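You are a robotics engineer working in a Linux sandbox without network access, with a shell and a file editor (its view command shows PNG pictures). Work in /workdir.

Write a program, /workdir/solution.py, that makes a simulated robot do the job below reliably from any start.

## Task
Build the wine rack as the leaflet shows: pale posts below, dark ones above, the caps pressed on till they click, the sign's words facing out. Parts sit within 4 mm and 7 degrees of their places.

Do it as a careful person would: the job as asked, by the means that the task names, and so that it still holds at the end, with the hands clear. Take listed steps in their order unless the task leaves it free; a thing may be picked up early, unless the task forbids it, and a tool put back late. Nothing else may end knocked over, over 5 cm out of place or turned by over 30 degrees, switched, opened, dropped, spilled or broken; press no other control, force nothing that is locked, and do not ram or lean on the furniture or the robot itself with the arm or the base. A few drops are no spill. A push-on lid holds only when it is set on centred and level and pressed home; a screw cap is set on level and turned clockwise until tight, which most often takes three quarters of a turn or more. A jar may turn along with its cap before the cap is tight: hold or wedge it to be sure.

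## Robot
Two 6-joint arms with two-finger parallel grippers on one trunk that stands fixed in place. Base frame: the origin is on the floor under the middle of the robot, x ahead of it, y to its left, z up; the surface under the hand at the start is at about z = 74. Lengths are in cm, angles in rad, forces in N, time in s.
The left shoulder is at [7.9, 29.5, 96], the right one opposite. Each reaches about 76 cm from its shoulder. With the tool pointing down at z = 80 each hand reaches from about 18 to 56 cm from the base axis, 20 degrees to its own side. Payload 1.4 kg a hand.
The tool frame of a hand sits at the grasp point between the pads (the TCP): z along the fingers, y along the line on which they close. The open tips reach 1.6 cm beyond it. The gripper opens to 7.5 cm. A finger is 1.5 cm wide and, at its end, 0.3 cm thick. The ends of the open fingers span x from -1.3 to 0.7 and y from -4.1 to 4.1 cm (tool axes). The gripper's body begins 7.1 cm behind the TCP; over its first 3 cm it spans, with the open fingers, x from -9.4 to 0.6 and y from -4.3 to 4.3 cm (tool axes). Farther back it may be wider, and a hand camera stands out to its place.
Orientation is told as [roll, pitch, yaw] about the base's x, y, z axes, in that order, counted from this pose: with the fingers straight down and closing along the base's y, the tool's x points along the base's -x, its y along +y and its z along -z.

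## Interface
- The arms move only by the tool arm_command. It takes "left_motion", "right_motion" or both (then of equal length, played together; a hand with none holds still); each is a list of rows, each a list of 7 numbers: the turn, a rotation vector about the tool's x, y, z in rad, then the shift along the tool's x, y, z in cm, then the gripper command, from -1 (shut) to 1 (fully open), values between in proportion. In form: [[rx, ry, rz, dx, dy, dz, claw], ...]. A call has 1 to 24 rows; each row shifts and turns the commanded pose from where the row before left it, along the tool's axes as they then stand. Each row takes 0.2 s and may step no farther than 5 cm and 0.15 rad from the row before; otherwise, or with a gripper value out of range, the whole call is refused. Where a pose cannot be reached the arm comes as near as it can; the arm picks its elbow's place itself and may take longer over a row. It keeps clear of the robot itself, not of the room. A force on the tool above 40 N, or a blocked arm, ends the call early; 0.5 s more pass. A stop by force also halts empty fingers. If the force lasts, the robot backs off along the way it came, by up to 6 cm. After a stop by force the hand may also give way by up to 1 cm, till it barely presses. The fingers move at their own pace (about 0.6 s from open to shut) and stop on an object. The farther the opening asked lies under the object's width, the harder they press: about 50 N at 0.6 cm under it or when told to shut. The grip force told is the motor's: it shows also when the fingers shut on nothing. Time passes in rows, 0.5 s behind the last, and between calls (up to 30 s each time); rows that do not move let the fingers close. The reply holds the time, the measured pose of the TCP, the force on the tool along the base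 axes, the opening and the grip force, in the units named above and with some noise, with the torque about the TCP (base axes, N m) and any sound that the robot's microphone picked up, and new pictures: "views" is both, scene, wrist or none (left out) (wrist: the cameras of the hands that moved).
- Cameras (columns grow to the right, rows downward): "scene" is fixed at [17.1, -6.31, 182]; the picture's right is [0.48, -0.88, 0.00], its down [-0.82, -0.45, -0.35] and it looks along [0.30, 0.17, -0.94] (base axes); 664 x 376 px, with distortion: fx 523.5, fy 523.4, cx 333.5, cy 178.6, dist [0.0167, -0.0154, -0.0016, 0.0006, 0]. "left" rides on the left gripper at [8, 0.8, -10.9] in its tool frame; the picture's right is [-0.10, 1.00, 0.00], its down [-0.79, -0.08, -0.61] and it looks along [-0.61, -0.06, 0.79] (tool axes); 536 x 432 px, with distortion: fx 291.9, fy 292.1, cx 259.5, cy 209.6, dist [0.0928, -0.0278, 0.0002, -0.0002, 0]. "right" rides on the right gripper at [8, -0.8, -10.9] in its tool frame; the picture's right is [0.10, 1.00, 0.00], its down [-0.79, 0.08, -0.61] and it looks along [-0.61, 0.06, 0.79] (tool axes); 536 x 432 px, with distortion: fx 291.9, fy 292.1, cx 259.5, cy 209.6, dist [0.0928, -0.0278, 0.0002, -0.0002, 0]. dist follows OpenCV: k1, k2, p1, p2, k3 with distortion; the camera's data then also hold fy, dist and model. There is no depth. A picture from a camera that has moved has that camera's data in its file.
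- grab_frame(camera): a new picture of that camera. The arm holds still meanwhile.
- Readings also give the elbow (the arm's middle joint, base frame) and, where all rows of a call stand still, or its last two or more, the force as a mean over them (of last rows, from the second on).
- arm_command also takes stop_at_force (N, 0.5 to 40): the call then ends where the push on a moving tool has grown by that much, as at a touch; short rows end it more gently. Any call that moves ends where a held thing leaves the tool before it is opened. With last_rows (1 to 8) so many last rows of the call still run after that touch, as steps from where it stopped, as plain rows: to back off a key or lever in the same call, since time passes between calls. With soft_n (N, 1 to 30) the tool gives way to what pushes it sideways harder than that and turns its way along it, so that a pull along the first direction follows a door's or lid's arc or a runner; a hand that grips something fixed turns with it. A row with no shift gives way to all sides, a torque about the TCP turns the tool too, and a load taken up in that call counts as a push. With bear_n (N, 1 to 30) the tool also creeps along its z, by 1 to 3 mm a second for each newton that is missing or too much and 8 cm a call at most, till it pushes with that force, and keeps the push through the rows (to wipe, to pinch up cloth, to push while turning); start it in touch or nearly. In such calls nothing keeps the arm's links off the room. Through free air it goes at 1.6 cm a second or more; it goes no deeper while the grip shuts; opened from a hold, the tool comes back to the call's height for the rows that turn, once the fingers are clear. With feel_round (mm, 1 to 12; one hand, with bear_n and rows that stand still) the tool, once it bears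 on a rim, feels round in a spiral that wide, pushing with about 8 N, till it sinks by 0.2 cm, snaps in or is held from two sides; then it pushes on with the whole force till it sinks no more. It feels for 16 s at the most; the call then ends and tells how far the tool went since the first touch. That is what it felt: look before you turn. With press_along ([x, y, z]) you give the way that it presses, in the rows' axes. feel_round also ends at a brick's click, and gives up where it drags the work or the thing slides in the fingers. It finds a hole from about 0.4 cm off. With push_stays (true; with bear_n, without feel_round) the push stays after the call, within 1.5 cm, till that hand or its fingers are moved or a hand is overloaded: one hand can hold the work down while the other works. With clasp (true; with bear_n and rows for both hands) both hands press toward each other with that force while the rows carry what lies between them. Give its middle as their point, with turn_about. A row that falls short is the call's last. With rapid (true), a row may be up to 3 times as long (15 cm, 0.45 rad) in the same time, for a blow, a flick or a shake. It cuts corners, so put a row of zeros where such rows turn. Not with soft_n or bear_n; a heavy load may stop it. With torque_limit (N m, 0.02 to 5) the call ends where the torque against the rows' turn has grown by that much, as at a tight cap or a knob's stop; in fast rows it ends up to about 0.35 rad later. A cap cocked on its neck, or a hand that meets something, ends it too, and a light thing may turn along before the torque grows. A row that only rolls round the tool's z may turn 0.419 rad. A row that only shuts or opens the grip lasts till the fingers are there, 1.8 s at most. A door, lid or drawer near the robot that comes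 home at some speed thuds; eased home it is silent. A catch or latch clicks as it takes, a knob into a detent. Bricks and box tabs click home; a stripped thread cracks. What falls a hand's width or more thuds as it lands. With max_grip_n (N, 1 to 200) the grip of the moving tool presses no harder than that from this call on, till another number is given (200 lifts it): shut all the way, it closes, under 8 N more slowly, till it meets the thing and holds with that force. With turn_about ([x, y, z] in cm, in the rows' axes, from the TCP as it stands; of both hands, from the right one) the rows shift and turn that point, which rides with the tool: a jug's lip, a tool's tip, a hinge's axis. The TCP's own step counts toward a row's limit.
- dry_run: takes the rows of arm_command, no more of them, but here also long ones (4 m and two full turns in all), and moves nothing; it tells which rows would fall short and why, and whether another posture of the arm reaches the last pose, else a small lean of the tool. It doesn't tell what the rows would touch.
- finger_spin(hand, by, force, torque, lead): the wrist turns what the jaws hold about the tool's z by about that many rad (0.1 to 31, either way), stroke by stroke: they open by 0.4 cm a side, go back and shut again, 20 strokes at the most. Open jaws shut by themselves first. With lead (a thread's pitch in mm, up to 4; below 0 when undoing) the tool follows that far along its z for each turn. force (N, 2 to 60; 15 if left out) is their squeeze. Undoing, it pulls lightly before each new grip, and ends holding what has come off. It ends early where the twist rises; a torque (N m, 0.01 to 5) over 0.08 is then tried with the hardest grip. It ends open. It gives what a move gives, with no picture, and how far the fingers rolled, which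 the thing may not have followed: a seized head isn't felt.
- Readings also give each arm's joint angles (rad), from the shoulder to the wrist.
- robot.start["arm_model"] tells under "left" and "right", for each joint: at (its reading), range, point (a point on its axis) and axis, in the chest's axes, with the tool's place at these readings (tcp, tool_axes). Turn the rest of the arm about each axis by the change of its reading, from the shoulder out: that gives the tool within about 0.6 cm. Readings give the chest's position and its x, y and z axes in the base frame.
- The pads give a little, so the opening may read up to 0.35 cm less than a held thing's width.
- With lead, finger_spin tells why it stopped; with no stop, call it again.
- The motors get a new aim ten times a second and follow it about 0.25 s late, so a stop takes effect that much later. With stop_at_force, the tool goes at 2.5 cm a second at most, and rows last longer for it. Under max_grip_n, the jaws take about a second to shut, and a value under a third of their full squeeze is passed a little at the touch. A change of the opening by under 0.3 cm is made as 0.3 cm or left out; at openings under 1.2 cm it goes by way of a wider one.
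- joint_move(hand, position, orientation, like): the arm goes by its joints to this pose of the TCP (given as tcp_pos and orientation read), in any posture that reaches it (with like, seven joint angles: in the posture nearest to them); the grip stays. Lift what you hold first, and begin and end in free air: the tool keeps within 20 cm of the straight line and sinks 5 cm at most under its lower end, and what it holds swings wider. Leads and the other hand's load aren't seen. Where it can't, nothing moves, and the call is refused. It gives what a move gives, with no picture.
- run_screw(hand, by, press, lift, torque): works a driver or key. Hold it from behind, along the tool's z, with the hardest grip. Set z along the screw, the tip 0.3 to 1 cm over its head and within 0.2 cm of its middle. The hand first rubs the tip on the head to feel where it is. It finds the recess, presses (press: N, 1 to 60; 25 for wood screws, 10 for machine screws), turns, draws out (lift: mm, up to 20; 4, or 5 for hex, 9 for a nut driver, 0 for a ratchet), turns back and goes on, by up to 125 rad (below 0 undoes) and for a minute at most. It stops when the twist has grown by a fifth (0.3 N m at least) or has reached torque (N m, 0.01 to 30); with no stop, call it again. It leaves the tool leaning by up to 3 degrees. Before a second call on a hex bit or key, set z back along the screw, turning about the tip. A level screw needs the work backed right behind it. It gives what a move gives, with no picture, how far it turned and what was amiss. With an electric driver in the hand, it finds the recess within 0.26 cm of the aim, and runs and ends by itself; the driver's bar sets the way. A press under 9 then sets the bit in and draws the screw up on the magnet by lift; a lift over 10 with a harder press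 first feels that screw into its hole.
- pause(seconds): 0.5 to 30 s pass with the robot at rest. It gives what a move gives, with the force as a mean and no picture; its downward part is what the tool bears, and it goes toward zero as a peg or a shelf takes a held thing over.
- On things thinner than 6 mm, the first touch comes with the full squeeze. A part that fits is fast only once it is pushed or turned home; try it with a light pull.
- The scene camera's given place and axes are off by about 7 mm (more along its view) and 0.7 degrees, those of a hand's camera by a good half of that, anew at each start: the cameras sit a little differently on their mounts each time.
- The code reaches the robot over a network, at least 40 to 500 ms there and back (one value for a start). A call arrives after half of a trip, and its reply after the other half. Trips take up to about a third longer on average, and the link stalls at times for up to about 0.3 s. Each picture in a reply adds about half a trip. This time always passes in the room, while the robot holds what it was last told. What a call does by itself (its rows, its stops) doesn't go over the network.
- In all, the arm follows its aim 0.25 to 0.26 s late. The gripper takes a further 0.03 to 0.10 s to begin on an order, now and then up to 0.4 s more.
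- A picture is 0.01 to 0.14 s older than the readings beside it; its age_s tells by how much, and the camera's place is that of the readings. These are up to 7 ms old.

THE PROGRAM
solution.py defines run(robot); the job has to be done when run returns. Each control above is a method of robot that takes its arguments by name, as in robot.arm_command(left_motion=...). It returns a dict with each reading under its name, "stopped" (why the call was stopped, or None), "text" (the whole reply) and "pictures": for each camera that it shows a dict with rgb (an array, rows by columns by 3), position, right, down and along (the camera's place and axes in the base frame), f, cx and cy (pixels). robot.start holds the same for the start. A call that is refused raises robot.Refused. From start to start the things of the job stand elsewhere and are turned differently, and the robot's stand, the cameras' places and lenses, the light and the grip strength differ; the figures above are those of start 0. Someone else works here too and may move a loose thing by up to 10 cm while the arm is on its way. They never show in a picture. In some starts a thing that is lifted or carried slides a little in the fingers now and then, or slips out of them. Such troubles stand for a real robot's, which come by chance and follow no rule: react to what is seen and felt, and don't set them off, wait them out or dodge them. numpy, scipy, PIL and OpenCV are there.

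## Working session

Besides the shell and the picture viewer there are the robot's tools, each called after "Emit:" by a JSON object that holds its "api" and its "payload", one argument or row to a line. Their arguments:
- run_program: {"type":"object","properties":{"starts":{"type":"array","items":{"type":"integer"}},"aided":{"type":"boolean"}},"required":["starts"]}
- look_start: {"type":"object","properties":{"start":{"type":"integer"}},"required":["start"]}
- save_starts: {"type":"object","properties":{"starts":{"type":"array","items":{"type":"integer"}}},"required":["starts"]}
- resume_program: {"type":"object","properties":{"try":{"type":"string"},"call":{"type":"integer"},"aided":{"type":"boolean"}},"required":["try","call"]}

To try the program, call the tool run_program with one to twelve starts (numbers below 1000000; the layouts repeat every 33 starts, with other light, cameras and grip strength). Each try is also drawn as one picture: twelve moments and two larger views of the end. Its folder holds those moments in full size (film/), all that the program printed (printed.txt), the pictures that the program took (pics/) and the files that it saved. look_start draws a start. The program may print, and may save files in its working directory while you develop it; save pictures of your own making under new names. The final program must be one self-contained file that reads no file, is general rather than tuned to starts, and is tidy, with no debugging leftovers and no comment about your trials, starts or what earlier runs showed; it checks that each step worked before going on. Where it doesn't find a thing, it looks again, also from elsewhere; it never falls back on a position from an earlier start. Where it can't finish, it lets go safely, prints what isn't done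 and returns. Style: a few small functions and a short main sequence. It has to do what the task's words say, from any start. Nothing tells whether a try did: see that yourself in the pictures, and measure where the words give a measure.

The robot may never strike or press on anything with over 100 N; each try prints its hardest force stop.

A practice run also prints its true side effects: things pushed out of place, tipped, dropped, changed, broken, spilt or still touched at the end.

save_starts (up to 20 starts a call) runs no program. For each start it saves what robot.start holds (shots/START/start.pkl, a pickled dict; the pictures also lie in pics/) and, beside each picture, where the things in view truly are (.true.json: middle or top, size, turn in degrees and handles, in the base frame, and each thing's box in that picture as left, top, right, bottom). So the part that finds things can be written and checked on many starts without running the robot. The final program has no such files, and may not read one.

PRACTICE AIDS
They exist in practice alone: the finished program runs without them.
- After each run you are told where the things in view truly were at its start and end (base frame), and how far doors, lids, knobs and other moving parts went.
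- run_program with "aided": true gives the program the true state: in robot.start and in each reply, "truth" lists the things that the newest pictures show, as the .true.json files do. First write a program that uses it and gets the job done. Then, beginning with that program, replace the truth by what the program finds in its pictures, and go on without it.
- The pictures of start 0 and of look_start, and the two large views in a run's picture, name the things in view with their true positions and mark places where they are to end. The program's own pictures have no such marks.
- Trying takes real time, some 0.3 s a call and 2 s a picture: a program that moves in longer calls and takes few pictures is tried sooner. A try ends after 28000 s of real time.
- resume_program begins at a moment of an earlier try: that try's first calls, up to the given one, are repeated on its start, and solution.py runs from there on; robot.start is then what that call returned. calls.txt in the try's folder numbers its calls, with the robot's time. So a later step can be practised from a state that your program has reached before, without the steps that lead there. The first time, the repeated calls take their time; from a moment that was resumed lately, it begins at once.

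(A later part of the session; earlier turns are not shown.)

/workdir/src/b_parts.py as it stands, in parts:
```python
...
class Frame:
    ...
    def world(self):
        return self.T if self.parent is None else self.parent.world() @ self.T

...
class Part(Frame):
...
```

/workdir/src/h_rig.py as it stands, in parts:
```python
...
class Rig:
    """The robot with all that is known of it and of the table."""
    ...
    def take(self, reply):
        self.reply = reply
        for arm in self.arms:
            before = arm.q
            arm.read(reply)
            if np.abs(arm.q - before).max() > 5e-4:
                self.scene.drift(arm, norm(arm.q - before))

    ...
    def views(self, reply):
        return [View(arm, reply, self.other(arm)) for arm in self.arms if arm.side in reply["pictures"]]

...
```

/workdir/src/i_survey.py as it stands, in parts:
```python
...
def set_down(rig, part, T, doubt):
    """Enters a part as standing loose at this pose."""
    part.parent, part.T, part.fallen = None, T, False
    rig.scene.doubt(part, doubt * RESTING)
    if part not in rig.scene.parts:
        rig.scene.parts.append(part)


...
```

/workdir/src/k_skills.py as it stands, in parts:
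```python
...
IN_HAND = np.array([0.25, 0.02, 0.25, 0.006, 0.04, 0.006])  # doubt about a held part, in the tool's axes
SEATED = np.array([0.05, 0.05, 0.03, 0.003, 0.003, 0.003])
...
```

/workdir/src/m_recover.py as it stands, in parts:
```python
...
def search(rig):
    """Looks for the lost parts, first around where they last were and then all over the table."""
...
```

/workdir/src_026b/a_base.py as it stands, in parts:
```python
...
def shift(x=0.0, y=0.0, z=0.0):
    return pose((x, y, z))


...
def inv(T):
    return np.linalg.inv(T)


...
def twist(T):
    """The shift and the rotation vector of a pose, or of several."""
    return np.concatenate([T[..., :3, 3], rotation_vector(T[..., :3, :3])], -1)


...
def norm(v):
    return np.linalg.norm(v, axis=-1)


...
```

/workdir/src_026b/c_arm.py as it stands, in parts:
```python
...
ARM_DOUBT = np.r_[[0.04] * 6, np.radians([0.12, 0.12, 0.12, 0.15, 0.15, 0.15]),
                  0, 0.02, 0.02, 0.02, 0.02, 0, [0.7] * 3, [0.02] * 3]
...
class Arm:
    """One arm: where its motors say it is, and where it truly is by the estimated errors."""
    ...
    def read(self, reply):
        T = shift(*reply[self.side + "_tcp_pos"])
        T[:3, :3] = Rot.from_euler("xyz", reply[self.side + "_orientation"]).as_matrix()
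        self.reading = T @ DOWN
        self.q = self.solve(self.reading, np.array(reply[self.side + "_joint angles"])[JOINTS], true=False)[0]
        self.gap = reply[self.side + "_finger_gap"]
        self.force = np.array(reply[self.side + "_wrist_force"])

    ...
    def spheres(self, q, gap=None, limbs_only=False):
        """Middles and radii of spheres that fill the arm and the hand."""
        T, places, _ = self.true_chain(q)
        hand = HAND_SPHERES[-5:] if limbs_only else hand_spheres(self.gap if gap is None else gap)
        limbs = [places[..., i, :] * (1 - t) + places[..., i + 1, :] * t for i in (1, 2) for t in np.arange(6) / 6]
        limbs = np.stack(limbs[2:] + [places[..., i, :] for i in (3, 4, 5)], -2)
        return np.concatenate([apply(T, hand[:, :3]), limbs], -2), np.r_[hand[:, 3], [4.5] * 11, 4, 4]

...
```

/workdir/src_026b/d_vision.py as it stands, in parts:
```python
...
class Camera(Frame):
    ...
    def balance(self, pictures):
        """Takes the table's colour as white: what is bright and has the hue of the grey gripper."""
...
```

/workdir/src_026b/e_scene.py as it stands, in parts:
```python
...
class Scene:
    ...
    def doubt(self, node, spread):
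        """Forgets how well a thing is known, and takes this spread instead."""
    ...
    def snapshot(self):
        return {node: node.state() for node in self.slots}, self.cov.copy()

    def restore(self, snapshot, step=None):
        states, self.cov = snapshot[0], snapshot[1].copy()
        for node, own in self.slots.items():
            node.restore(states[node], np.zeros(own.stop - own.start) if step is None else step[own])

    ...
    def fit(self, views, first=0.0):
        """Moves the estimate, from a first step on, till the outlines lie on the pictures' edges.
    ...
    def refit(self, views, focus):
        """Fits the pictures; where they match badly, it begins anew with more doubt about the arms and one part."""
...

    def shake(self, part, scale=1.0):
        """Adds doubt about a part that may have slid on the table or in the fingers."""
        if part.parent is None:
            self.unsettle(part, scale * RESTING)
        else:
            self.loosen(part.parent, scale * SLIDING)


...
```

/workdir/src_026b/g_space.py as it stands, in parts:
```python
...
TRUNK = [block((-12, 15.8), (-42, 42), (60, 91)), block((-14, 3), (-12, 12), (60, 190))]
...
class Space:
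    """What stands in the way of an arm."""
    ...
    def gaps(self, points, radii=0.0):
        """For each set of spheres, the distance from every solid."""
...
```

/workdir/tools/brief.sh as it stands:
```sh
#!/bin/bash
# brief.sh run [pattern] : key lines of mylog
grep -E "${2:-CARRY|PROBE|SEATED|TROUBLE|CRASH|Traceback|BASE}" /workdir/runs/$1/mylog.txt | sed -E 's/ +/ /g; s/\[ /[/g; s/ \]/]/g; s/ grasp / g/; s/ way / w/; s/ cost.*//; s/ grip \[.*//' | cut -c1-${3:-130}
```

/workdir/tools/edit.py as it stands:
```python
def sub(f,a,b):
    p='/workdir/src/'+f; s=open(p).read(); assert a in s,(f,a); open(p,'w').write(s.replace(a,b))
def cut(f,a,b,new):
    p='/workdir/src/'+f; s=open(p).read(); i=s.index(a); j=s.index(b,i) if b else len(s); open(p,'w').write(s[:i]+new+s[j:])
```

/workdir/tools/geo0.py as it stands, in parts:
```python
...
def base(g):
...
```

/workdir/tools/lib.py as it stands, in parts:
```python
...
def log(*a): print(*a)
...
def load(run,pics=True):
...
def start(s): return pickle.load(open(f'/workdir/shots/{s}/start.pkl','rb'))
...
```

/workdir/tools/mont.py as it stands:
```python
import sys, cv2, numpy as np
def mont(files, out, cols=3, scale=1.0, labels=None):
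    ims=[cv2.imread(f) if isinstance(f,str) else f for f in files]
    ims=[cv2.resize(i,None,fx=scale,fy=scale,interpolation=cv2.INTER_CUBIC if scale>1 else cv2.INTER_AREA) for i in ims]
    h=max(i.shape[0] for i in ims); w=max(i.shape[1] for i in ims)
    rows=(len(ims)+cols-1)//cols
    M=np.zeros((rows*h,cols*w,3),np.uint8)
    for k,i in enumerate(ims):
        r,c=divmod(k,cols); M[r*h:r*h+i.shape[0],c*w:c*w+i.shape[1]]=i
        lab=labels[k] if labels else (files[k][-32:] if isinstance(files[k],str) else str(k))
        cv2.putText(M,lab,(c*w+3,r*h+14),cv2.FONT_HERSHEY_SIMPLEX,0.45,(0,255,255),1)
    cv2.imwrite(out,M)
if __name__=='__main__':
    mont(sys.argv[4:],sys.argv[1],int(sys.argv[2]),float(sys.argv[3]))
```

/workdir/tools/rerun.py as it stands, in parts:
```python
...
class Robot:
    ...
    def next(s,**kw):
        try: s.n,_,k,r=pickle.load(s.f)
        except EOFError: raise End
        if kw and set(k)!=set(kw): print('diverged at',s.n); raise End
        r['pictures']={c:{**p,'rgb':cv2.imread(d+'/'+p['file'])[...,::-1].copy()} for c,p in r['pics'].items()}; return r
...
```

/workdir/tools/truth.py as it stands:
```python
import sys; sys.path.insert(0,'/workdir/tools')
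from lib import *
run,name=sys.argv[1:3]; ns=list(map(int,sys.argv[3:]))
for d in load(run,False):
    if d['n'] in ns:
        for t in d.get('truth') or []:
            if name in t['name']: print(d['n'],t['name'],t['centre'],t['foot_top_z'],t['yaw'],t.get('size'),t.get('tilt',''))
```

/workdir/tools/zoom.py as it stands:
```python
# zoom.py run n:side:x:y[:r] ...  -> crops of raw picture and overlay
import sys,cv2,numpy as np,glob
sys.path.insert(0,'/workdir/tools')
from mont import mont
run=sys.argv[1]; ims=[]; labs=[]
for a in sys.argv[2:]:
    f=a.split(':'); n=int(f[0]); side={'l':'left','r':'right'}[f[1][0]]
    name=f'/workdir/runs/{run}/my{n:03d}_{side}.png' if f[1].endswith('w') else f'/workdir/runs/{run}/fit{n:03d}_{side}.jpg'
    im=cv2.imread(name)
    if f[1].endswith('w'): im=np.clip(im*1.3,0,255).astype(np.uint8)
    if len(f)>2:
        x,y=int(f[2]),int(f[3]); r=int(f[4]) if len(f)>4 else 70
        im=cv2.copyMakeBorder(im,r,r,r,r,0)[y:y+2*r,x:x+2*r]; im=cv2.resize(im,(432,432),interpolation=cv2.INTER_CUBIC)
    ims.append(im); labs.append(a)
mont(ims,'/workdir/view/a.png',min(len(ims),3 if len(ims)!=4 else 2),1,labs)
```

Emit:
{"api": "run_program", "payload": {
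  "starts": [49,35,38,40],
  "aided": true
}}

```text
start 49: the program ran to its end; ended at 1480 s after 664 calls; force stops 0; side effects: none; picture: runs/028_start49/film.png
truly, at the start (base frame, cm): rack base middle [44.3, 8.3, 77.0], turned -86.0 degrees; scalloped rail middle [27.6, 41.6, 75.4], turned -79.0 degrees; scalloped rail middle [34.6, 42.5, 75.4], turned -90.0 degrees; scalloped rail middle [40.2, 44.3, 75.4], turned -95.0 degrees; scalloped rail middle [45.8, 42.5, 75.4], turned -90.0 degrees; scalloped rail middle [51.1, 44.2, 75.4], turned -90.0 degrees; scalloped rail middle [55.9, 43.3, 75.4], turned -91.0 degrees; dark post middle [57.5, -21.0, 80.6], turned -90.0 degrees; dark post middle [57.6, -26.2, 80.6], turned -90.0 degrees; dark post middle [57.6, -31.4, 80.6], turned -90.0 degrees; dark post middle [57.6, -36.6, 80.6], turned -90.0 degrees; pale post middle [51.5, -21.0, 80.6], turned -90.0 degrees; pale post middle [51.6, -26.2, 80.6], turned -90.0 degrees; pale post middle [51.6, -31.4, 80.6], turned -90.0 degrees; pale post middle [51.6, -36.6, 80.6], turned -90.0 degrees; slate sign middle [30.3, -22.3, 76.5], turned -118.0 degrees
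truly, at the end (base frame, cm): rack base middle [38.5, 6.2, 77.0], turned -86.0 degrees; scalloped rail middle [45.8, 6.6, 77.2], turned -86.0 degrees; scalloped rail middle [33.8, 5.9, 77.2], turned 94.0 degrees; scalloped rail middle [45.8, 6.7, 87.4], turned 94.0 degrees; scalloped rail middle [33.8, 6.0, 87.4], turned 94.0 degrees; scalloped rail middle [45.8, 6.7, 97.6], turned 94.0 degrees; scalloped rail middle [33.8, 5.9, 97.6], turned 94.0 degrees; dark post middle [34.7, -8.1, 94.6], turned -118.0 degrees; dark post middle [46.7, -7.2, 94.6], turned 164.0 degrees; dark post middle [32.9, 19.9, 94.6], turned -55.0 degrees; dark post middle [44.9, 20.7, 94.6], turned -80.0 degrees; pale post middle [44.9, 20.7, 84.4], turned 149.0 degrees; pale post middle [33.0, 19.9, 84.4], turned 44.0 degrees; pale post middle [34.7, -8.0, 84.4], turned -137.0 degrees; pale post middle [46.7, -7.3, 84.4], turned 24.0 degrees; slate sign middle [30.0, 5.6, 77.9], turned -87.0 degrees
The rack is built.

start 35: the program ran to its end; ended at 1325 s after 568 calls; force stops 0; side effects: none; picture: runs/028_start35/film.png
truly, at the start (base frame, cm): rack base middle [41.7, 11.8, 77.0], turned 85.0 degrees; scalloped rail middle [23.9, 32.3, 75.4], turned 83.0 degrees; scalloped rail middle [30.1, 47.0, 75.4], turned -88.0 degrees; scalloped rail middle [36.2, 50.1, 75.4], turned -91.0 degrees; scalloped rail middle [41.5, 47.2, 75.4], turned -90.0 degrees; scalloped rail middle [46.4, 47.5, 75.4], turned -90.0 degrees; scalloped rail middle [51.1, 48.1, 75.4], turned -91.0 degrees; dark post middle [50.0, -11.7, 80.6], turned -90.0 degrees; dark post middle [50.0, -16.9, 80.6], turned -90.0 degrees; dark post middle [50.0, -22.1, 80.6], turned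 -90.0 degrees; dark post middle [50.0, -27.3, 80.6], turned -90.0 degrees; pale post middle [44.0, -11.7, 80.6], turned -90.0 degrees; pale post middle [44.0, -16.9, 80.6], turned -90.0 degrees; pale post middle [44.0, -22.1, 80.6], turned -90.0 degrees; pale post middle [44.0, -27.3, 80.6], turned -90.0 degrees; slate sign middle [28.7, -12.0, 76.5], turned -73.0 degrees
truly, at the end (base frame, cm): rack base middle [40.4, 12.1, 77.0], turned 74.0 degrees; scalloped rail middle [44.9, 10.8, 77.2], turned 74.0 degrees; scalloped rail middle [33.3, 14.2, 77.2], turned 74.0 degrees; scalloped rail middle [44.9, 10.9, 87.4], turned 74.0 degrees; scalloped rail middle [33.4, 14.2, 87.4], turned 74.0 degrees; scalloped rail middle [46.4, 47.5, 75.4], turned -90.0 degrees; scalloped rail middle [51.1, 48.1, 75.4], turned -91.0 degrees; dark post middle [48.8, 24.2, 94.6], turned -17.0 degrees; dark post middle [74.7, -8.2, 75.1], turned 32.0 degrees; dark post middle [37.4, 27.6, 94.6], turned -117.0 degrees; dark post middle [40.9, -2.6, 94.6], turned 82.0 degrees; pale post middle [48.8, 24.3, 84.4], turned 21.0 degrees; pale post middle [37.3, 27.6, 84.4], turned 22.0 degrees; pale post middle [40.9, -2.6, 84.4], turned -36.0 degrees; pale post middle [29.4, 0.7, 84.4], turned 122.0 degrees; slate sign middle [48.6, 9.6, 77.9], turned 74.0 degrees
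Stopped: no dark post can be reached
Not done: the dark post at (-14.0, 7.35) of level 2, the rail at (-14.0, -4.65) of level 3, the rail at (-14.0, 7.35) of level 3, the cap at (-14.0, -4.65) of level 3, the cap at (-14.0, 7.35) of level 3, the cap at (14.0, -4.65) of level 3, the cap at (14.0, 7.35) of level 3

start 38: the program ran to its end; ended at 1382 s after 586 calls; force stops 0; side effects: none; picture: runs/028_start38/film.png
truly, at the start (base frame, cm): rack base middle [34.7, 5.2, 77.0], turned -97.0 degrees; scalloped rail middle [24.1, 40.6, 75.4], turned -94.0 degrees; scalloped rail middle [29.2, 44.2, 75.4], turned -90.0 degrees; scalloped rail middle [33.9, 44.2, 75.4], turned 87.0 degrees; scalloped rail middle [39.7, 43.4, 75.4], turned -92.0 degrees; scalloped rail middle [45.7, 44.9, 75.4], turned -92.0 degrees; scalloped rail middle [54.1, 21.7, 75.4], turned -80.0 degrees; dark post middle [50.0, -16.7, 80.6], turned -90.0 degrees; dark post middle [50.0, -21.9, 80.6], turned -90.0 degrees; dark post middle [50.0, -27.1, 80.6], turned -90.0 degrees; dark post middle [50.0, -32.3, 80.6], turned -90.0 degrees; pale post middle [44.0, -16.7, 80.6], turned -90.0 degrees; pale post middle [44.0, -21.9, 80.6], turned -90.0 degrees; pale post middle [44.0, -27.1, 80.6], turned -90.0 degrees; pale post middle [44.0, -32.3, 80.6], turned -90.0 degrees; slate sign middle [28.4, -28.9, 76.5], turned -90.0 degrees
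truly, at the end (base frame, cm): rack base middle [34.7, 5.2, 77.0], turned -97.0 degrees; scalloped rail middle [42.0, 4.2, 77.2], turned 83.0 degrees; scalloped rail middle [30.2, 5.9, 77.2], turned 83.0 degrees; scalloped rail middle [42.0, 4.3, 87.4], turned -98.0 degrees; scalloped rail middle [30.1, 5.8, 87.4], turned 83.0 degrees; scalloped rail middle [42.1, 4.2, 97.6], turned 83.0 degrees; scalloped rail middle [30.1, 5.9, 97.6], turned -97.0 degrees; dark post middle [43.8, 18.1, 94.6], turned -88.0 degrees; dark post middle [31.9, 19.8, 94.6], turned 53.0 degrees; dark post middle [28.3, -8.1, 94.6], turned 174.0 degrees; dark post middle [40.2, -9.6, 94.6], turned 13.0 degrees; pale post middle [43.8, 18.1, 84.4], turned 53.0 degrees; pale post middle [31.9, 19.7, 84.4], turned 53.0 degrees; pale post middle [28.3, -8.1, 84.4], turned 33.0 degrees; pale post middle [40.2, -9.6, 84.4], turned 92.0 degrees; slate sign middle [26.3, 6.4, 77.9], turned -97.0 degrees
Stopped: a pose was out of reach
Not done: the cap at (-14.0, -4.65) of level 3, the cap at (-14.0, 7.35) of level 3, the cap at (14.0, -4.65) of level 3, the cap at (14.0, 7.35) of level 3

start 40: the program ran to its end; ended at 1492 s after 604 calls; force stops 0; side effects: none; picture: runs/028_start40/film.png
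truly, at the start (base frame, cm): rack base middle [46.8, -2.2, 77.0], turned -88.0 degrees; scalloped rail middle [32.9, 30.4, 75.4], turned -87.0 degrees; scalloped rail middle [38.0, 34.3, 75.4], turned -91.0 degrees; scalloped rail middle [42.4, 34.9, 75.4], turned -89.0 degrees; scalloped rail middle [47.4, 32.1, 75.4], turned -86.0 degrees; scalloped rail middle [55.2, 31.8, 75.4], turned -85.0 degrees; scalloped rail middle [62.9, 28.2, 75.4], turned -87.0 degrees; dark post middle [60.0, -26.7, 80.6], turned -90.0 degrees; dark post middle [60.0, -31.9, 80.6], turned -90.0 degrees; dark post middle [60.0, -37.1, 80.6], turned -90.0 degrees; dark post middle [60.0, -42.3, 80.6], turned -90.0 degrees; pale post middle [54.0, -26.7, 80.6], turned -90.0 degrees; pale post middle [54.0, -31.9, 80.6], turned -90.0 degrees; pale post middle [54.0, -37.1, 80.6], turned -90.0 degrees; pale post middle [54.0, -42.3, 80.6], turned -90.0 degrees; slate sign middle [37.2, -39.5, 76.5], turned -101.0 degrees
truly, at the end (base frame, cm): rack base middle [45.9, -3.5, 77.0], turned -113.0 degrees; scalloped rail middle [52.7, -6.4, 77.2], turned -114.0 degrees; scalloped rail middle [41.7, -1.7, 77.2], turned 66.0 degrees; scalloped rail middle [52.7, -6.4, 87.4], turned 66.0 degrees; scalloped rail middle [41.7, -1.6, 87.4], turned -113.0 degrees; scalloped rail middle [52.8, -6.4, 97.6], turned -113.0 degrees; scalloped rail middle [41.7, -1.6, 97.6], turned -113.0 degrees; dark post middle [36.1, -14.4, 94.6], turned -5.0 degrees; dark post middle [47.2, -19.2, 94.6], turned 156.0 degrees; dark post middle [47.2, 11.3, 94.6], turned -104.0 degrees; dark post middle [58.3, 6.4, 94.6], turned -83.0 degrees; pale post middle [58.3, 6.4, 84.4], turned 17.0 degrees; pale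 post middle [47.3, 11.2, 84.4], turned 36.0 degrees; pale post middle [47.1, -19.2, 84.4], turned 74.0 degrees; pale post middle [36.1, -14.5, 84.4], turned -144.0 degrees; slate sign middle [38.1, 0.0, 77.9], turned -113.0 degrees
Stopped: no cap can be reached
Not done: the cap at (14.0, -4.65) of level 3
```

```bash
cd /workdir; for s in 49 35 38 40; do echo == $s; tools/brief.sh 028_start$s "DROP|TROUBLE|Traceback|SALVAGE|DELIVER|EXAMINED|ASIDE|GONE|NUDGE|meeting" 125 | grep -v harness | head -40; done
```

```text
== 49
[38 104s] TROUBLE the base is not where it was
[55 152s] EXAMINED base 0.75 [38.94 6.41 76.94] x [0.06 -1. -0.] z [0. -0. 1.]
[118 302s] DROP rail [39.97 40.72 83.6]
[135 339s] EXAMINED rail 0.88 [38.16 44.24 77.26] x [-0.82 -0.56 -0.12] z [-0.57 0.8 0.2]
[135 339s] SALVAGE rail left 2.20 4 6.97 True 25 
[142 360s] DELIVER rail left 3.50
[170 415s] DROP pale post [53.25 -0.12 81.59]
[187 450s] EXAMINED pale post 0.40 [53.01 -6.22 75.44] x [-0. 0.05 -1.] z [0.1 -0.99 -0.05]
[187 450s] SALVAGE pale post right 2.20 37 5.45 True 17 
[197 472s] DELIVER pale post right 1.70
[343 764s] DROP dark post [63.06 -30.88 86.46]
[360 798s] EXAMINED dark post 0.21 [72.65 -6.59 78.66] x [-0.09 -0.13 -0.99] z [0.58 0.8 -0.16]
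[366 815s] EXAMINED dark post 0.92 [69.12 -26.16 75.11] x [-0. -0. -1.] z [0.78 0.62 -0.]
[366 815s] meeting right 2099 600 3.99 [37.75 -14.82 104.88] apart 1.63 g3
[366 815s] SALVAGE dark post right 2.20 12 9.64 False 1 
[373 838s] TROUBLE stopped in row 4 (right hand): the held thing left the tool; the commanded pose is now the measured one
[388 874s] EXAMINED dark post 0.17 [70.57 -7.62 77.9] x [-0.1 -0.18 -0.98] z [-0.46 -0.86 0.21]
[394 891s] EXAMINED dark post 0.12 [72.76 -5.92 78.89] x [-0.23 -0.08 -0.97] z [0.91 0.33 -0.25]
[404 923s] EXAMINED dark post 0.78 [67.71 -25.72 75.1] x [-0.01 -0.01 -1.] z [0.8 0.6 -0.01]
[404 923s] meeting right 2091 491 4.87 [47.68 -18.41 101.55] apart 1.08 g3
[404 923s] SALVAGE dark post right 2.20 27 13.07 False 5 tight
[411 942s] DELIVER dark post right inf
[411 942s] meeting right 2091 488 4.92 [39.8 17.41 105.9] apart 1.10 g4
[421 965s] DELIVER dark post left 0.16
[504 1150s] TROUBLE stopped in row 5 (left hand): the held thing left the tool; the commanded pose is now the measured one
[520 1187s] EXAMINED rail 0.91 [43.15 50.16 75.5] x [-0.1 0.99 0.] z [-0.02 -0. 1.]
== 35
[93 222s] DROP rail [23.89 30.72 76.62]
[110 258s] EXAMINED rail 0.77 [23.52 30.71 75.47] x [0.09 1. 0.01] z [-0.02 -0.01 1.]
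[145 334s] DROP rail [38.76 30.5 83.55]
[162 374s] EXAMINED rail 0.71 [39.08 31.3 75.21] x [0.95 -0.32 -0.] z [0.32 0.95 0.04]
[162 374s] meeting left 1994 280 3.50 [46.09 -3.15 93.85] apart 4.49 g5
[162 374s] SALVAGE rail left 1.50 2 12.65 False 2 
[169 399s] DELIVER rail left inf
[169 399s] meeting left 1990 291 3.54 [46.09 -3.15 93.85] apart 4.44 g5
[178 420s] DELIVER rail right 0.98
[208 479s] DROP pale post [44.4 -6.64 80.21]
[219 502s] GONE dark post [49.24 -17.37 74.8] [83 4]
[225 519s] EXAMINED pale post 0.34 [44.61 -13.57 76.03] x [0. 0.01 -1.] z [0.03 1. 0.01]
[232 541s] EXAMINED dark post 0.00 [18.05 -28.51 78.45] x [0.05 0.16 -0.99] z [-0.29 -0.94 -0.17]
[238 557s] EXAMINED dark post 0.00 [14.21 -37.02 77.99] x [0.11 0.18 -0.98] z [0.52 0.83 0.21]
[248 586s] EXAMINED dark post 0.19 [71.14 14.1 75.89] x [-0.07 -0.07 -1.] z [-0.71 -0.69 0.1]
[254 602s] EXAMINED dark post 0.20 [68.77 9.01 77.19] x [-0.33 -0.2 -0.92] z [-0.79 -0.48 0.39]
[264 630s] EXAMINED dark post 0.25 [64.84 10.14 78.53] x [-0. 0.06 -1.] z [-0.04 1. 0.06]
[270 648s] EXAMINED dark post 0.82 [74.28 -8.92 75.1] x [0. -0.01 -1.] z [0.52 -0.86 0.01]
[270 648s] SALVAGE pale post right 0.80 9 5.24 True 4 
[273 659s] TROUBLE the pale post is not where it was
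[289 697s] EXAMINED pale post 0.67 [44.49 -12.79 76.03] x [-0. 0.03 -1.] z [0.1 -0.99 -0.03]
[289 697s] meeting left 2037 600 4.01 [42.02 3.16 96.94] apart 1.66 g5
[289 697s] SALVAGE pale post left 2.20 12 9.72 False 3 
[296 717s] DELIVER pale post left inf
[296 717s] meeting left 2037 600 3.89 [42.02 3.16 96.94] apart 1.57 g5
[307 741s] DELIVER pale post right 0.23
[433 1004s] TROUBLE stopped in row 4 (left hand): the held thing left the tool; the commanded pose is now the measured one
[448 1046s] EXAMINED rail 0.80 [42.14 44.55 75.42] x [-0.01 -1. -0.01] z [-0.04 -0.01 1.]
[542 1269s] TROUBLE no dark post can be reached
[546 1281s] TROUBLE no dark post can be reached
[549 1287s] TROUBLE no dark post can be reached
[552 1293s] TROUBLE no dark post can be reached
[555 1299s] TROUBLE no dark post can be reached
[558 1305s] TROUBLE no dark post can be reached
[561 1311s] TROUBLE no dark post can be reached
[564 1317s] TROUBLE no dark post can be reached
== 38
[29 84s] EXAMINED cap 0.80 [23.62 -38. 75.2] x [0.9 0.44 -0.03] z [0.01 0.05 1.]
[36 115s] EXAMINED cap 0.82 [22.56 -19.22 75.16] x [0.23 0.97 -0.01] z [0. 0.01 1.]
[77 235s] DROP rail [43.93 20.89 83.81]
[95 279s] EXAMINED rail 0.90 [43.19 22.27 77.76] x [0.79 -0.62 -0.04] z [0.04 -0.01 1.]
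[95 279s] SALVAGE rail left 2.20 5 1.86 True 23 
[102 299s] DELIVER rail left 1.02
[132 365s] DROP rail [32.59 13.14 82.82]
[150 408s] EXAMINED rail 0.84 [32.51 13.46 77.37] x [-0.37 0.93 0.01] z [-0.01 -0.01 1.]
[150 408s] SALVAGE rail right 2.20 5 4.14 True 24 
[157 430s] DELIVER rail right 3.17
[489 1154s] TROUBLE a pose was out of reach
[499 1176s] TROUBLE a pose was out of reach
[512 1206s] TROUBLE a pose was out of reach
[524 1241s] TROUBLE a pose was out of reach
[539 1274s] TROUBLE a pose was out of reach
[554 1313s] TROUBLE a pose was out of reach
[566 1341s] TROUBLE a pose was out of reach
[576 1364s] TROUBLE a pose was out of reach
== 40
[45 134s] DROP sign [41.71 -23.3 81.95]
[62 180s] EXAMINED sign 0.59 [41.37 -23.92 76.07] x [0.4 0.92 -0.] z [-0.01 0.01 1.]
[482 1181s] DROP cap [40.68 -5.36 120.13]
[499 1222s] EXAMINED cap 0.62 [42.32 -10.86 76.88] x [-0.05 0.01 -1.] z [-0.96 0.27 0.05]
[578 1426s] TROUBLE no cap can be reached
[582 1439s] TROUBLE no cap can be reached
[585 1447s] TROUBLE no cap can be reached
[588 1454s] TROUBLE no cap can be reached
[591 1462s] TROUBLE no cap can be reached
[594 1469s] TROUBLE no cap can be reached
[597 1476s] TROUBLE no cap can be reached
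[600 1483s] TROUBLE no cap can be reached
```

```bash
cd /workdir && grep -E "^\[(47[0-9]|48[0-9]|49[0-9]) " runs/028_start38/mylog.txt | grep -v match | sed -E 's/ +/ /g; s/\[ /[/g' | cut -c1-170 | tail -22; python3 - <<'EOF'
import sys; sys.path.insert(0,'/workdir/tools')
from lib import *
for d in load('028_start38',False):
    if d['n'] in (488,489,499,512): print(d['n'],d['call'],len(d['kw'].get('right_motion',d['kw'].get('left_motion',[]))),[l for l in d['text'].splitlines() if 'reach' in l],d['right_tcp_pos'],d['right_joint angles'],d['left_tcp_pos'],d['left_joint angles'])
print(np.array(start(5)['arm_model']['right']['range']).T)
EOF
```

```text
[480 1130s] l 4 miss [-0.06 0.06 0.04] [-0.1 -0.25 0.18 0.02 -0.17 -0.24] [1 -1 1 -1 -1 1] [-0.47 -0.77 0.05 -0.24 -0.29 -0.34]
[481 1132s] l 4 miss [0.01 0. 0.03] [-0.02 0.15 -0.24 0.23 -0.02 -0.01] [1 -1 1 -1 -1 1] [-0.46 -0.85 0.17 -0.35 -0.28 -0.33]
[481 1132s] hover [[0. 0. 1.79] [0.01 0. 1.77]]
[482 1134s] l 5 miss [0.06 0.03 0.02] [-0.13 0.19 -0.25 0.2 -0.03 -0.07] [1 -1 1 -1 -1 1] [1.2 -1.5 0.2]
[482 1134s] PROBE rail 0 [[0.06 0.03 0.05] [0.08 0.03 0.04]] [0. 0.]
[483 1136s] l 6 miss [0.05 -0.02 0.34] [-0.01 -0.09 -0.66 0.53 0.03 -0.08] [1 -1 1 -1 -1 1] [1.7 -1.6 3.4]
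[484 1139s] push 3 [-0.1 -0.3 1.1] 
[485 1140s] SEATED? [[0.03 0.12 0.13] [0.11 0.11 0.17]] share 0.95 grip [-0.19 0.01 0.31 0.01 0.01 0.01]
[487 1145s] l 6 miss [0.16 -0.04 0.19] [-0.28 -0.09 -0.33 -0.14 -0.31 -0.2 ] [-1 1 -1 1 -1 -1] [-1.6 0.7 -1.9]
[487 1145s] checkpoint
[487 1145s] CARRY cap [21.59 -27.45 74.01] to [44.12 18.43 99.01] left grasp 3 way 14 cost 2.64 1.62
[487 1145s] move right 1 [25.44 -33.86 102.18]
[488 1148s] move left 3 [21.16 -25. 80.14]
[489 1154s] TROUBLE a pose was out of reach
[490 1155s] move right 1 [25.41 -33.86 102.15]
[492 1157s] aligned right [-0.22 0.49 0.45 0.55 -0. -0.3 ]
[492 1157s] move left 4 [25.14 34.34 102.19]
[495 1165s] aligned left [0.43 0.36 0.05 -0.21 0.07 0.27]
[496 1167s] CARRY cap [21.59 -27.45 74.01] to [44.12 18.43 99.01] left grasp 3 way 14 cost 2.64 1.62
[496 1167s] move right 1 [25.41 -33.86 102.15]
[497 1169s] move left 3 [21.16 -25. 80.14]
[499 1176s] TROUBLE a pose was out of reach
488 arm_command 12 [] [24.68, -34.21, 101.79] [-0.201, -0.25, 0.0, 1.878, 1.382, 1.545, -0.194] [30.91, 11.38, 105.46] [0.625, 0.089, 0.0, 1.417, 1.435, 1.316, -1.035]
489 arm_command 23 ["left hand out of reach, approached as far as the arm can: row 21 (row 21: the arm would meet the robot's body; short by 1.6 cm and 0.017 rad)"] [24.66, -34.22, 101.77] [-0.202, -0.25, 0.0, 1.878, 1.382, 1.545, -0.195] [21.25, -26.43, 83.02] [1.297, 1.005, 0.0, 0.988, 0.574, 1.511, -0.087]
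499 arm_command 5 ["left hand out of reach, approached as far as the arm can: row 3 (row 3: the arm would meet the robot's body; short by 1.1 cm and 0.017 rad)"] [24.95, -34.12, 102.09] [-0.19, -0.248, 0.0, 1.862, 1.384, 1.55, -0.185] [20.95, -26.83, 83.14] [1.299, 1.009, 0.0, 0.979, 0.569, 1.504, -0.065]
512 arm_command 5 ["left hand out of reach, approached as far as the arm can: row 2 (row 2: the arm would meet the robot's body; short by 0.8 cm and 0.0 rad)"] [24.99, -33.99, 102.03] [-0.187, -0.255, 0.0, 1.869, 1.377, 1.546, -0.183] [21.02, -27.77, 79.79] [1.279, 1.176, 0.0, 0.773, 0.677, 1.333, -0.408]
[[-2.58 -1.54  0.    0.03 -1.54  0.03 -2.06]
 [ 3.02  2.06  0.    3.05  1.54  3.11  2.06]]
```

```bash
cd /workdir && cat > tools/t23.py <<'EOF'
import sys; sys.path.insert(0,'/workdir/tools')
from lib import *
import re
for run in sorted(os.listdir('/workdir/runs')):
    if run[:3]<'016' or not os.path.exists(f'/workdir/runs/{run}/log.pkl'): continue
    L=load(run,False); hits=[d for d in L if "robot's body" in d.get('text','')]
    if not hits: continue
    st=dict(L[0]); st['pictures']={c:{**p,'rgb':np.zeros((432,536,3))} for c,p in st['pics'].items()}
    for d in hits:
        line=[l for l in d['text'].splitlines() if "robot's body" in l][0]; side=line.split()[0]
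        arm=Arm(side,st); arm.read(d); P,R=arm.spheres(arm.q)
        g=Space(None,TRUNK,[]).gaps(P[:,None],R[:,None]); i=g.min(1).argmin()
        lim=np.flatnonzero(R>3.9); j=lim[g[lim].min(1).argmin()]
        print(run[-11:],d['n'],side[0],arm.world()[:3,3].round(0),'gap %.1f'%g.min(),g[i].argmin(),i-len(R),P[i].round(1),R[i].round(1),'limb %.1f'%g[j].min(),j-len(R),P[j].round(0),re.search('short by [0-9.]*',line)[0][9:])
EOF
python3 tools/t23.py
```

```text
017_start25 58 r [22. 13. 77.] gap 1.0 0 -25 [18.8 17.3 87.1] 2.0 limb 2.6 -1 [22. 14. 91.] 0.4
020_start19 206 r [21. 11. 78.] gap 0.0 0 -25 [17.8 13.1 88.8] 2.0 limb 1.5 -1 [21.  9. 91.] 0.5
025_start19 70 r [21. 11. 76.] gap 0.2 0 -25 [18.  13.5 87.6] 2.0 limb 1.7 -1 [22.  9. 90.] 0.5
026_start17 818 l [ 24. -15.  82.] gap -1.0 0 -25 [ 16.8 -16.2  91.2] 2.0 limb 2.1 -1 [ 20. -13.  95.] 0.6
026_start17 828 l [ 24. -14.  82.] gap -1.1 0 -26 [ 16.7 -13.2  91.1] 2.0 limb 2.2 -1 [ 20. -13.  95.] 0.4
026_start17 831 l [ 23. -14.  82.] gap -1.4 0 -25 [ 16.4 -16.   91. ] 2.0 limb 1.7 -1 [ 20. -13.  95.] 1.3
026_start17 845 l [ 23. -15.  82.] gap -1.3 0 -26 [ 16.5 -13.5  91. ] 2.0 limb 1.9 -1 [ 20. -13.  95.] 0.5
026_start17 859 l [ 23. -15.  82.] gap -1.3 0 -25 [ 16.5 -16.2  91.1] 2.0 limb 1.9 -1 [ 20. -13.  95.] 0.6
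028_start38 489 l [ 21. -26.  83.] gap 0.3 0 -21 [ 18.1 -23.2  90.9] 2.0 limb 3.3 -11 [ 11.  14. 105.] 1.6
028_start38 499 l [ 21. -27.  83.] gap 0.1 0 -21 [ 17.9 -23.6  91. ] 2.0 limb 3.2 -11 [ 11.  14. 105.] 1.1
028_start38 512 l [ 21. -28.  80.] gap 0.2 0 -32 [ 17.3 -30.2  88.5] 1.3 limb 2.1 -1 [ 21. -25.  93.] 0.8
028_start38 524 l [ 21. -28.  78.] gap 0.6 0 -32 [ 17.7 -28.8  87.5] 1.3 limb 2.3 -1 [ 22. -23.  91.] 0.4
028_start38 538 l [ 21. -27.  80.] gap -0.0 0 -32 [ 17.1 -29.7  89. ] 1.3 limb 2.2 -1 [ 21. -24.  94.] 0.5
028_start38 539 l [ 21. -27.  80.] gap -0.0 0 -32 [ 17.1 -29.8  89.1] 1.3 limb 2.2 -1 [ 21. -24.  94.] 2.0
028_start38 540 l [ 21. -27.  80.] gap -0.0 0 -32 [ 17.1 -29.8  89.1] 1.3 limb 2.2 -1 [ 21. -24.  94.] 0.5
028_start38 554 l [ 21. -28.  79.] gap 0.5 0 -32 [ 17.7 -27.5  87.7] 1.3 limb 3.9 -13 [10. 21. 99.] 0.9
028_start38 555 l [ 21. -28.  79.] gap 0.5 0 -32 [ 17.6 -27.6  87.7] 1.3 limb 3.9 -13 [10. 21. 99.] 0.4
028_start38 566 l [ 21. -26.  83.] gap 0.2 0 -14 [ 18.6 -12.2  88.1] 2.6 limb 3.0 -1 [ 21. -23.  96.] 2.1
028_start38 567 l [ 21. -26.  83.] gap 0.2 0 -14 [ 18.6 -12.2  88.1] 2.6 limb 3.0 -1 [ 21. -23.  96.] 0.4
028_start38 576 l [ 21. -27.  83.] gap 0.0 0 -14 [ 18.4 -12.5  88.6] 2.6 limb 3.2 -11 [ 11.  14. 105.] 2.0
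028_start38 577 l [ 21. -26.  83.] gap 0.1 0 -14 [ 18.5 -12.4  88.5] 2.6 limb 3.2 -1 [ 21. -23.  96.] 0.4
```

```bash
cd /workdir && grep -E "^\[(2[2-9]|3[0-9]) " runs/028_start49/mylog.txt | grep -E "BASE|pinched|dragged|refit|TROUBLE|found" | sed -E 's/ +/ /g; s/\[ /[/g' | cut -c1-190 | tail; python3 tools/truth.py 028_start49 base 20 25 29 38 43; ls runs/028_start49/fit03*; python3 tools/zoom.py 028_start49 38:l 38:r
```

```text
[38 104s] refit [-207, -29, -38, -19, -56, -39, -28, -20, -25]
[38 104s] TROUBLE the base is not where it was
20 rack base [44.3, 8.3, 77.0] [74.0, 80.0] -86.0 [32.0, 19.7, 6.0] 0
25 rack base [38.5, 6.2, 77.0] [74.0, 80.0] -86.0 [32.0, 19.7, 6.0] 0
29 rack base [38.5, 6.2, 77.0] [74.0, 80.0] -86.0 [32.0, 19.7, 6.0] 0
38 rack base [38.5, 6.2, 77.0] [74.0, 80.0] -86.0 [32.0, 19.7, 6.0] 0
43 rack base [38.5, 6.2, 77.0] [74.0, 80.0] -86.0 [32.0, 19.7, 6.0] 0
runs/028_start49/fit034_left.jpg
runs/028_start49/fit038_left.jpg[ WARN:0@0.012] global loadsave.cpp:275 findDecoder imread_('/workdir/runs/028_start49/fit038_right.jpg'): can't open/read file: check file path/integrity
Traceback (most recent call last):
  File "/workdir/tools/zoom.py", line 15, in <module>
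    mont(ims,'/workdir/view/a.png',min(len(ims),3 if len(ims)!=4 else 2),1,labs)
    ~~~~^^^^^^^^^^^^^^^^^^^^^^^^^^^^^^^^^^^^^^^^^^^^^^^^^^^^^^^^^^^^^^^^^^^^^^^^
  File "/workdir/tools/mont.py", line 4, in mont
    ims=[cv2.resize(i,None,fx=scale,fy=scale,interpolation=cv2.INTER_CUBIC if scale>1 else cv2.INTER_AREA) for i in ims]
         ~~~~~~~~~~^^^^^^^^^^^^^^^^^^^^^^^^^^^^^^^^^^^^^^^^^^^^^^^^^^^^^^^^^^^^^^^^^^^^^^^^^^^^^^^^^^^^^^^
cv2.error: OpenCV(4.12.0) /io/opencv/modules/imgproc/src/resize.cpp:4208: error: (-215:Assertion failed) !ssize.empty() in function 'resize'
```

```bash
cd /workdir && grep -E "^\[([0-9]|1[0-9]|2[0-9]|3[0-9]) " runs/028_start49/mylog.txt | grep -vE " miss |viewpoint|match" | sed -E 's/ +/ /g; s/\[ /[/g' | cut -c1-200 | tail -22; python3 tools/zoom.py 028_start49 20:r 25:l 34:l 38:l
```

```text
[17 32s] move right 1 [40. -14. 98.]
[19 36s] base [(0.6), (0.87)]
[19 36s] found [('mat', [52.0, -29.0], (0.9)), ('rail', [35.0, 43.0], (0.87)), ('rail', [41.0, 45.0], (0.91)), ('rail', [28.0, 42.0], (0.85)), ('rail', [47.0, 43.0], (0.89)), ('rail', [52.0, 45.0], (0
[19 36s] found []
[19 36s] found []
[19 36s] found []
[19 36s] found []
[19 36s] found []
[19 36s] found []
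[19 36s] lettered [(-0.1), (-0.1), (0.69), (0.1)]
[19 36s] lettered [(-0.1), (-0.1), (0.69), (0.1)]
[19 36s] BASE [44.82 8.59] -86.74 to [38. 6.] -74.74 25.28
[19 36s] CARRY cap [35.95 -12.34 74. ] to [24.7 -13. 74. ] left grasp 2 way 13 cost 1.35 1.18
[19 36s] move right 1 [25.32 -33.74 102.07]
[20 70s] move left 3 [36.19 -10.99 80.57]
[26 82s] gripped cap 2.04 [-0.41 0.34 -0.21 -0.02 -0.01 0.01]
[27 83s] move left 1 [24.66 -12.8 79.22]
[34 93s] move left 3 [51.31 24.52 82.07]
[36 100s] move right 1 [51.51 -5.33 82.1 ]
[38 104s] refit [-207, -29, -38, -19, -56, -39, -28, -20, -25]
[38 104s] TROUBLE the base is not where it was
[39 107s] move left 1 [25.41 34.58 102.37][ WARN:0@0.012] global loadsave.cpp:275 findDecoder imread_('/workdir/runs/028_start49/fit020_right.jpg'): can't open/read file: check file path/integrity
[ WARN:0@0.012] global loadsave.cpp:275 findDecoder imread_('/workdir/runs/028_start49/fit025_left.jpg'): can't open/read file: check file path/integrity
Traceback (most recent call last):
  File "/workdir/tools/zoom.py", line 15, in <module>
    mont(ims,'/workdir/view/a.png',min(len(ims),3 if len(ims)!=4 else 2),1,labs)
    ~~~~^^^^^^^^^^^^^^^^^^^^^^^^^^^^^^^^^^^^^^^^^^^^^^^^^^^^^^^^^^^^^^^^^^^^^^^^
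  File "/workdir/tools/mont.py", line 4, in mont
    ims=[cv2.resize(i,None,fx=scale,fy=scale,interpolation=cv2.INTER_CUBIC if scale>1 else cv2.INTER_AREA) for i in ims]
         ~~~~~~~~~~^^^^^^^^^^^^^^^^^^^^^^^^^^^^^^^^^^^^^^^^^^^^^^^^^^^^^^^^^^^^^^^^^^^^^^^^^^^^^^^^^^^^^^^
cv2.error: OpenCV(4.12.0) /io/opencv/modules/imgproc/src/resize.cpp:4208: error: (-215:Assertion failed) !ssize.empty() in function 'resize'
```

```bash
cd /workdir && cat > /tmp/e3.py <<'EOF'
import sys; sys.path.insert(0,'/workdir/tools')
from edit import *
# the rack may have been moved
sub('e_scene.py','''    def shake(self, part, scale=1.0):''','''    def seek(self, views, base, tally):
        """Tries the places around for a rack that matches badly; gives the tally of one that is clearly better."""
        before, trials = self.snapshot(), []
        for x, y in itertools.product(np.linspace(-9, 9, 7), repeat=2):
            self.restore(before)
            base.T = base.T @ shift(x, y)
            self.shake(base, 1.2)
            found = self.fit(views)
            trials.append((rack_counts(found) @ (-0.5, 1), found, self.snapshot()))
        gain, found, state = max(trials, key=lambda trial: trial[0])
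        log("seek", rack_counts(tally), rack_counts(found), twist(inv(before[0][base]) @ state[0][base]))  # dev
        better = gain > max(rack_counts(tally) @ (-0.5, 1), 0) + 30
        self.restore(state if better else before)
        return found if better else self.fit(views)

    def shake(self, part, scale=1.0):''')
s=open('/workdir/src/e_scene.py').read()+'''

def rack_counts(tally):
    """The outline points that should show, and those that do, of the base and all that is built on it."""
    return sum((tally[part] for part in tally if "base" in (part.kind, getattr(part.parent, "kind", None))), np.zeros(2))
'''
open('/workdir/src/e_scene.py','w').write(s)
EOF
python3 /tmp/e3.py; cat > tools/state.py <<'EOF'
import sys; sys.path.insert(0,'/workdir/tools')
from lib import *
import lib,types
def rebuild(run,n):
    """a rig as it was after the look of call n"""
    L=load(run,False); d=f'/workdir/runs/{run}/'
    def pics(r): r['pictures']={c:{**p,'rgb':cv2.imread(d+p['file'])[...,::-1].copy()} for c,p in r['pics'].items()}; return r
    rig=Rig(types.SimpleNamespace(start=pics(L[0])))
    tour=[pics(r) for r in L[1:22] if len(r['pics'])==2][:6]
    for a in rig.arms: a.camera.balance([r['pictures'][a.side] for r in tour])
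    with open(d+'est.pkl','rb') as f:
        while True:
            m,parts,arms=pickle.load(f)
            if m==n: break
    r=pics(next(x for x in L if x['n']==n)); rig.take(r)
    for a,(e,T,b) in zip(rig.arms,arms):
        a.errors,a.camera.T=e,T; rig.scene.doubt(a,ARM_DOUBT*np.r_[[.03]*6,[1]*6,[.03]*12]); rig.scene.doubt(a.camera,[.03]*3+[.001]*3)
    for k,T,st,t in sorted(parts,key=lambda p:p[0]!='base'):
        p=rig.base if k=='base' else Part(k,T); set_down(rig,p,T,.1)
        if st=='seated': p.parent,p.T=rig.base,inv(rig.base.T)@T; rig.scene.doubt(p,SEATED)
        if st=='held':
            a=min(rig.arms,key=lambda a:norm(a.world()[:3,3]-T[:3,3])); a.load=p; p.parent,p.T=a.grip,inv(a.world())@T; rig.scene.doubt(a.grip,.4*IN_HAND); rig.scene.doubt(p,np.zeros(6))
    for p in rig.scene.parts:
        if p is rig.base or p.parent is rig.base: p.under=[o for o in rig.scene.parts if o is not p and o.parent is not None and o.world()[2,3]>p.world()[2,3]]
    rig.seen=rig.views(r); rig.edges=(18,-50,70)
    return rig
def looks(run):
    with open(f'/workdir/runs/{run}/est.pkl','rb') as f:
        while True:
            try: yield pickle.load(f)
            except EOFError: return
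EOF
cat > tools/t24.py <<'EOF'
from state import *
import re
lib.log=lambda *a:None
rng=np.random.default_rng(int(sys.argv[1]))
for run in sys.argv[2:]:
    text=open(f'/workdir/runs/{run}/mylog.txt').read(); ns=[int(x) for x in re.findall(r'\[(\d+) \d+s\] look: change',text)]
    for n in (ns[0],ns[3],ns[-8]):
        rig=rebuild(run,n); sc=rig.scene; held=[a.load for a in rig.arms if a.load][0]; s0=sc.snapshot(); T0=rig.base.T; out=[]
        for d in [(0,0),(rng.choice([-1,1])*rng.uniform(1.5,3),0),(rng.choice([-1,1])*rng.uniform(4,10),0),rng.uniform(-7,7,2)]:
            sc.restore(s0); rig.base.T=T0@shift(*d); t=time.time(); tally=sc.refit(rig.seen,held); a=rack_counts(tally)
            tally=sc.seek(rig.seen,rig.base,tally); b=rack_counts(tally)
            out.append('(%.0f,%.0f) %.2f>%.2f e%.1f'%(*d,a[1]/a[0],b[1]/b[0],norm((rig.base.T-T0)[:2,3])))
        print(run[-7:],n,held.kind[:4],' | '.join(out),'%.0fs'%(time.time()-t),flush=True)
EOF
cd tools; (OMP_NUM_THREADS=1 python3 t24.py 0 028_start49 027_start46 028_start40 > /tmp/a.txt 2>&1 & OMP_NUM_THREADS=1 python3 t24.py 1 027_start34 028_start38 025_start4 > /tmp/b.txt 2>&1; wait; cat /tmp/a.txt /tmp/b.txt)
```

```text
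Still running in the background as job /tmp/bash_jobs.1000/74b3fff27832 (pid 9912).
```

```bash
cat /tmp/a.txt /tmp/b.txt
```

```text
start49 65 sign (0,0) 0.72>0.72 e0.0 | (2,0) 0.36>0.73 e0.0 | (4,0) 0.29>0.73 e0.0 | (-7,4) 0.01>0.76 e0.2 24s
start49 94 rail (0,0) 0.74>0.74 e0.0 | (2,0) 0.38>0.76 e0.0 | (8,0) 0.21>0.75 e0.0 | (1,6) 0.00>0.73 e0.0 20s
start49 582 cap (0,0) 0.93>0.91 e0.0 | (-2,0) 0.69>0.87 e1.0 | (9,0) 0.41>0.92 e0.0 | (-7,3) 0.04>0.94 e0.1 26s
start46 119 sign (0,0) 0.83>0.82 e0.0 | (3,0) 0.32>0.84 e0.0 | (-7,0) 0.31>0.83 e0.0 | (-3,-1) 0.27>0.76 e0.5 24s
start46 144 sign (0,0) 0.76>0.77 e0.0 | (-2,0) 0.43>0.76 e0.0 | (-8,0) 0.32>0.77 e0.0 | (2,2) 0.01>0.76 e0.0 18s
start46 507 rail (0,0) 0.91>0.89 e0.1 | (3,0) 0.22>0.91 e0.0 | (-10,0) 0.25>0.90 e0.1 | (3,2) 0.05>0.90 e0.0 20s
start40 72 sign (0,0) 0.61>0.63 e0.0 | (2,0) 0.24>0.63 e0.1 | (5,0) 0.19>0.64 e0.0 | (3,0) 0.20>0.63 e0.0 19s
start34 117 sign (0,0) 0.75>0.74 e0.0 | (-3,0) 0.39>0.78 e0.0 | (5,0) 0.25>0.77 e0.0 | (6,-3) 0.00>0.76 e0.0 17s
start34 150 rail (0,0) 0.74>0.71 e0.0 | (3,0) 0.37>0.72 e0.0 | (-6,0) 0.39>0.74 e0.0 | (1,-7) 0.00>0.74 e0.0 16s
start34 514 cap (0,0) 0.94>0.94 e0.0 | (2,0) 0.53>0.76 e0.0 | (6,0) 0.33>0.94 e0.0 | (4,-3) 0.06>0.77 e0.5 22s
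start38 46 sign (0,0) 0.81>0.81 e0.1 | (-2,0) 0.48>0.82 e0.0 | (-6,0) 0.41>0.83 e0.1 | (-4,-3) 0.00>0.83 e0.1 21s
start38 106 rail (0,0) 0.65>0.64 e0.1 | (-2,0) 0.33>0.65 e0.1 | (7,0) 0.21>0.70 e0.1 | (7,6) 0.00>0.64 e0.1 17s
start38 395 dark (0,0) 0.93>0.93 e0.1 | (-2,0) 0.40>0.94 e0.2 | (6,0) 0.28>0.94 e0.2 | (-5,7) 0.06>0.93 e0.2 21s
_start4 30 sign (0,0) 0.58>0.58 e0.0 | (-2,0) 0.32>0.33 e1.7 | (8,0) 0.21>0.21 e7.7 | (4,2) 0.01>0.02 e4.2 16s
```

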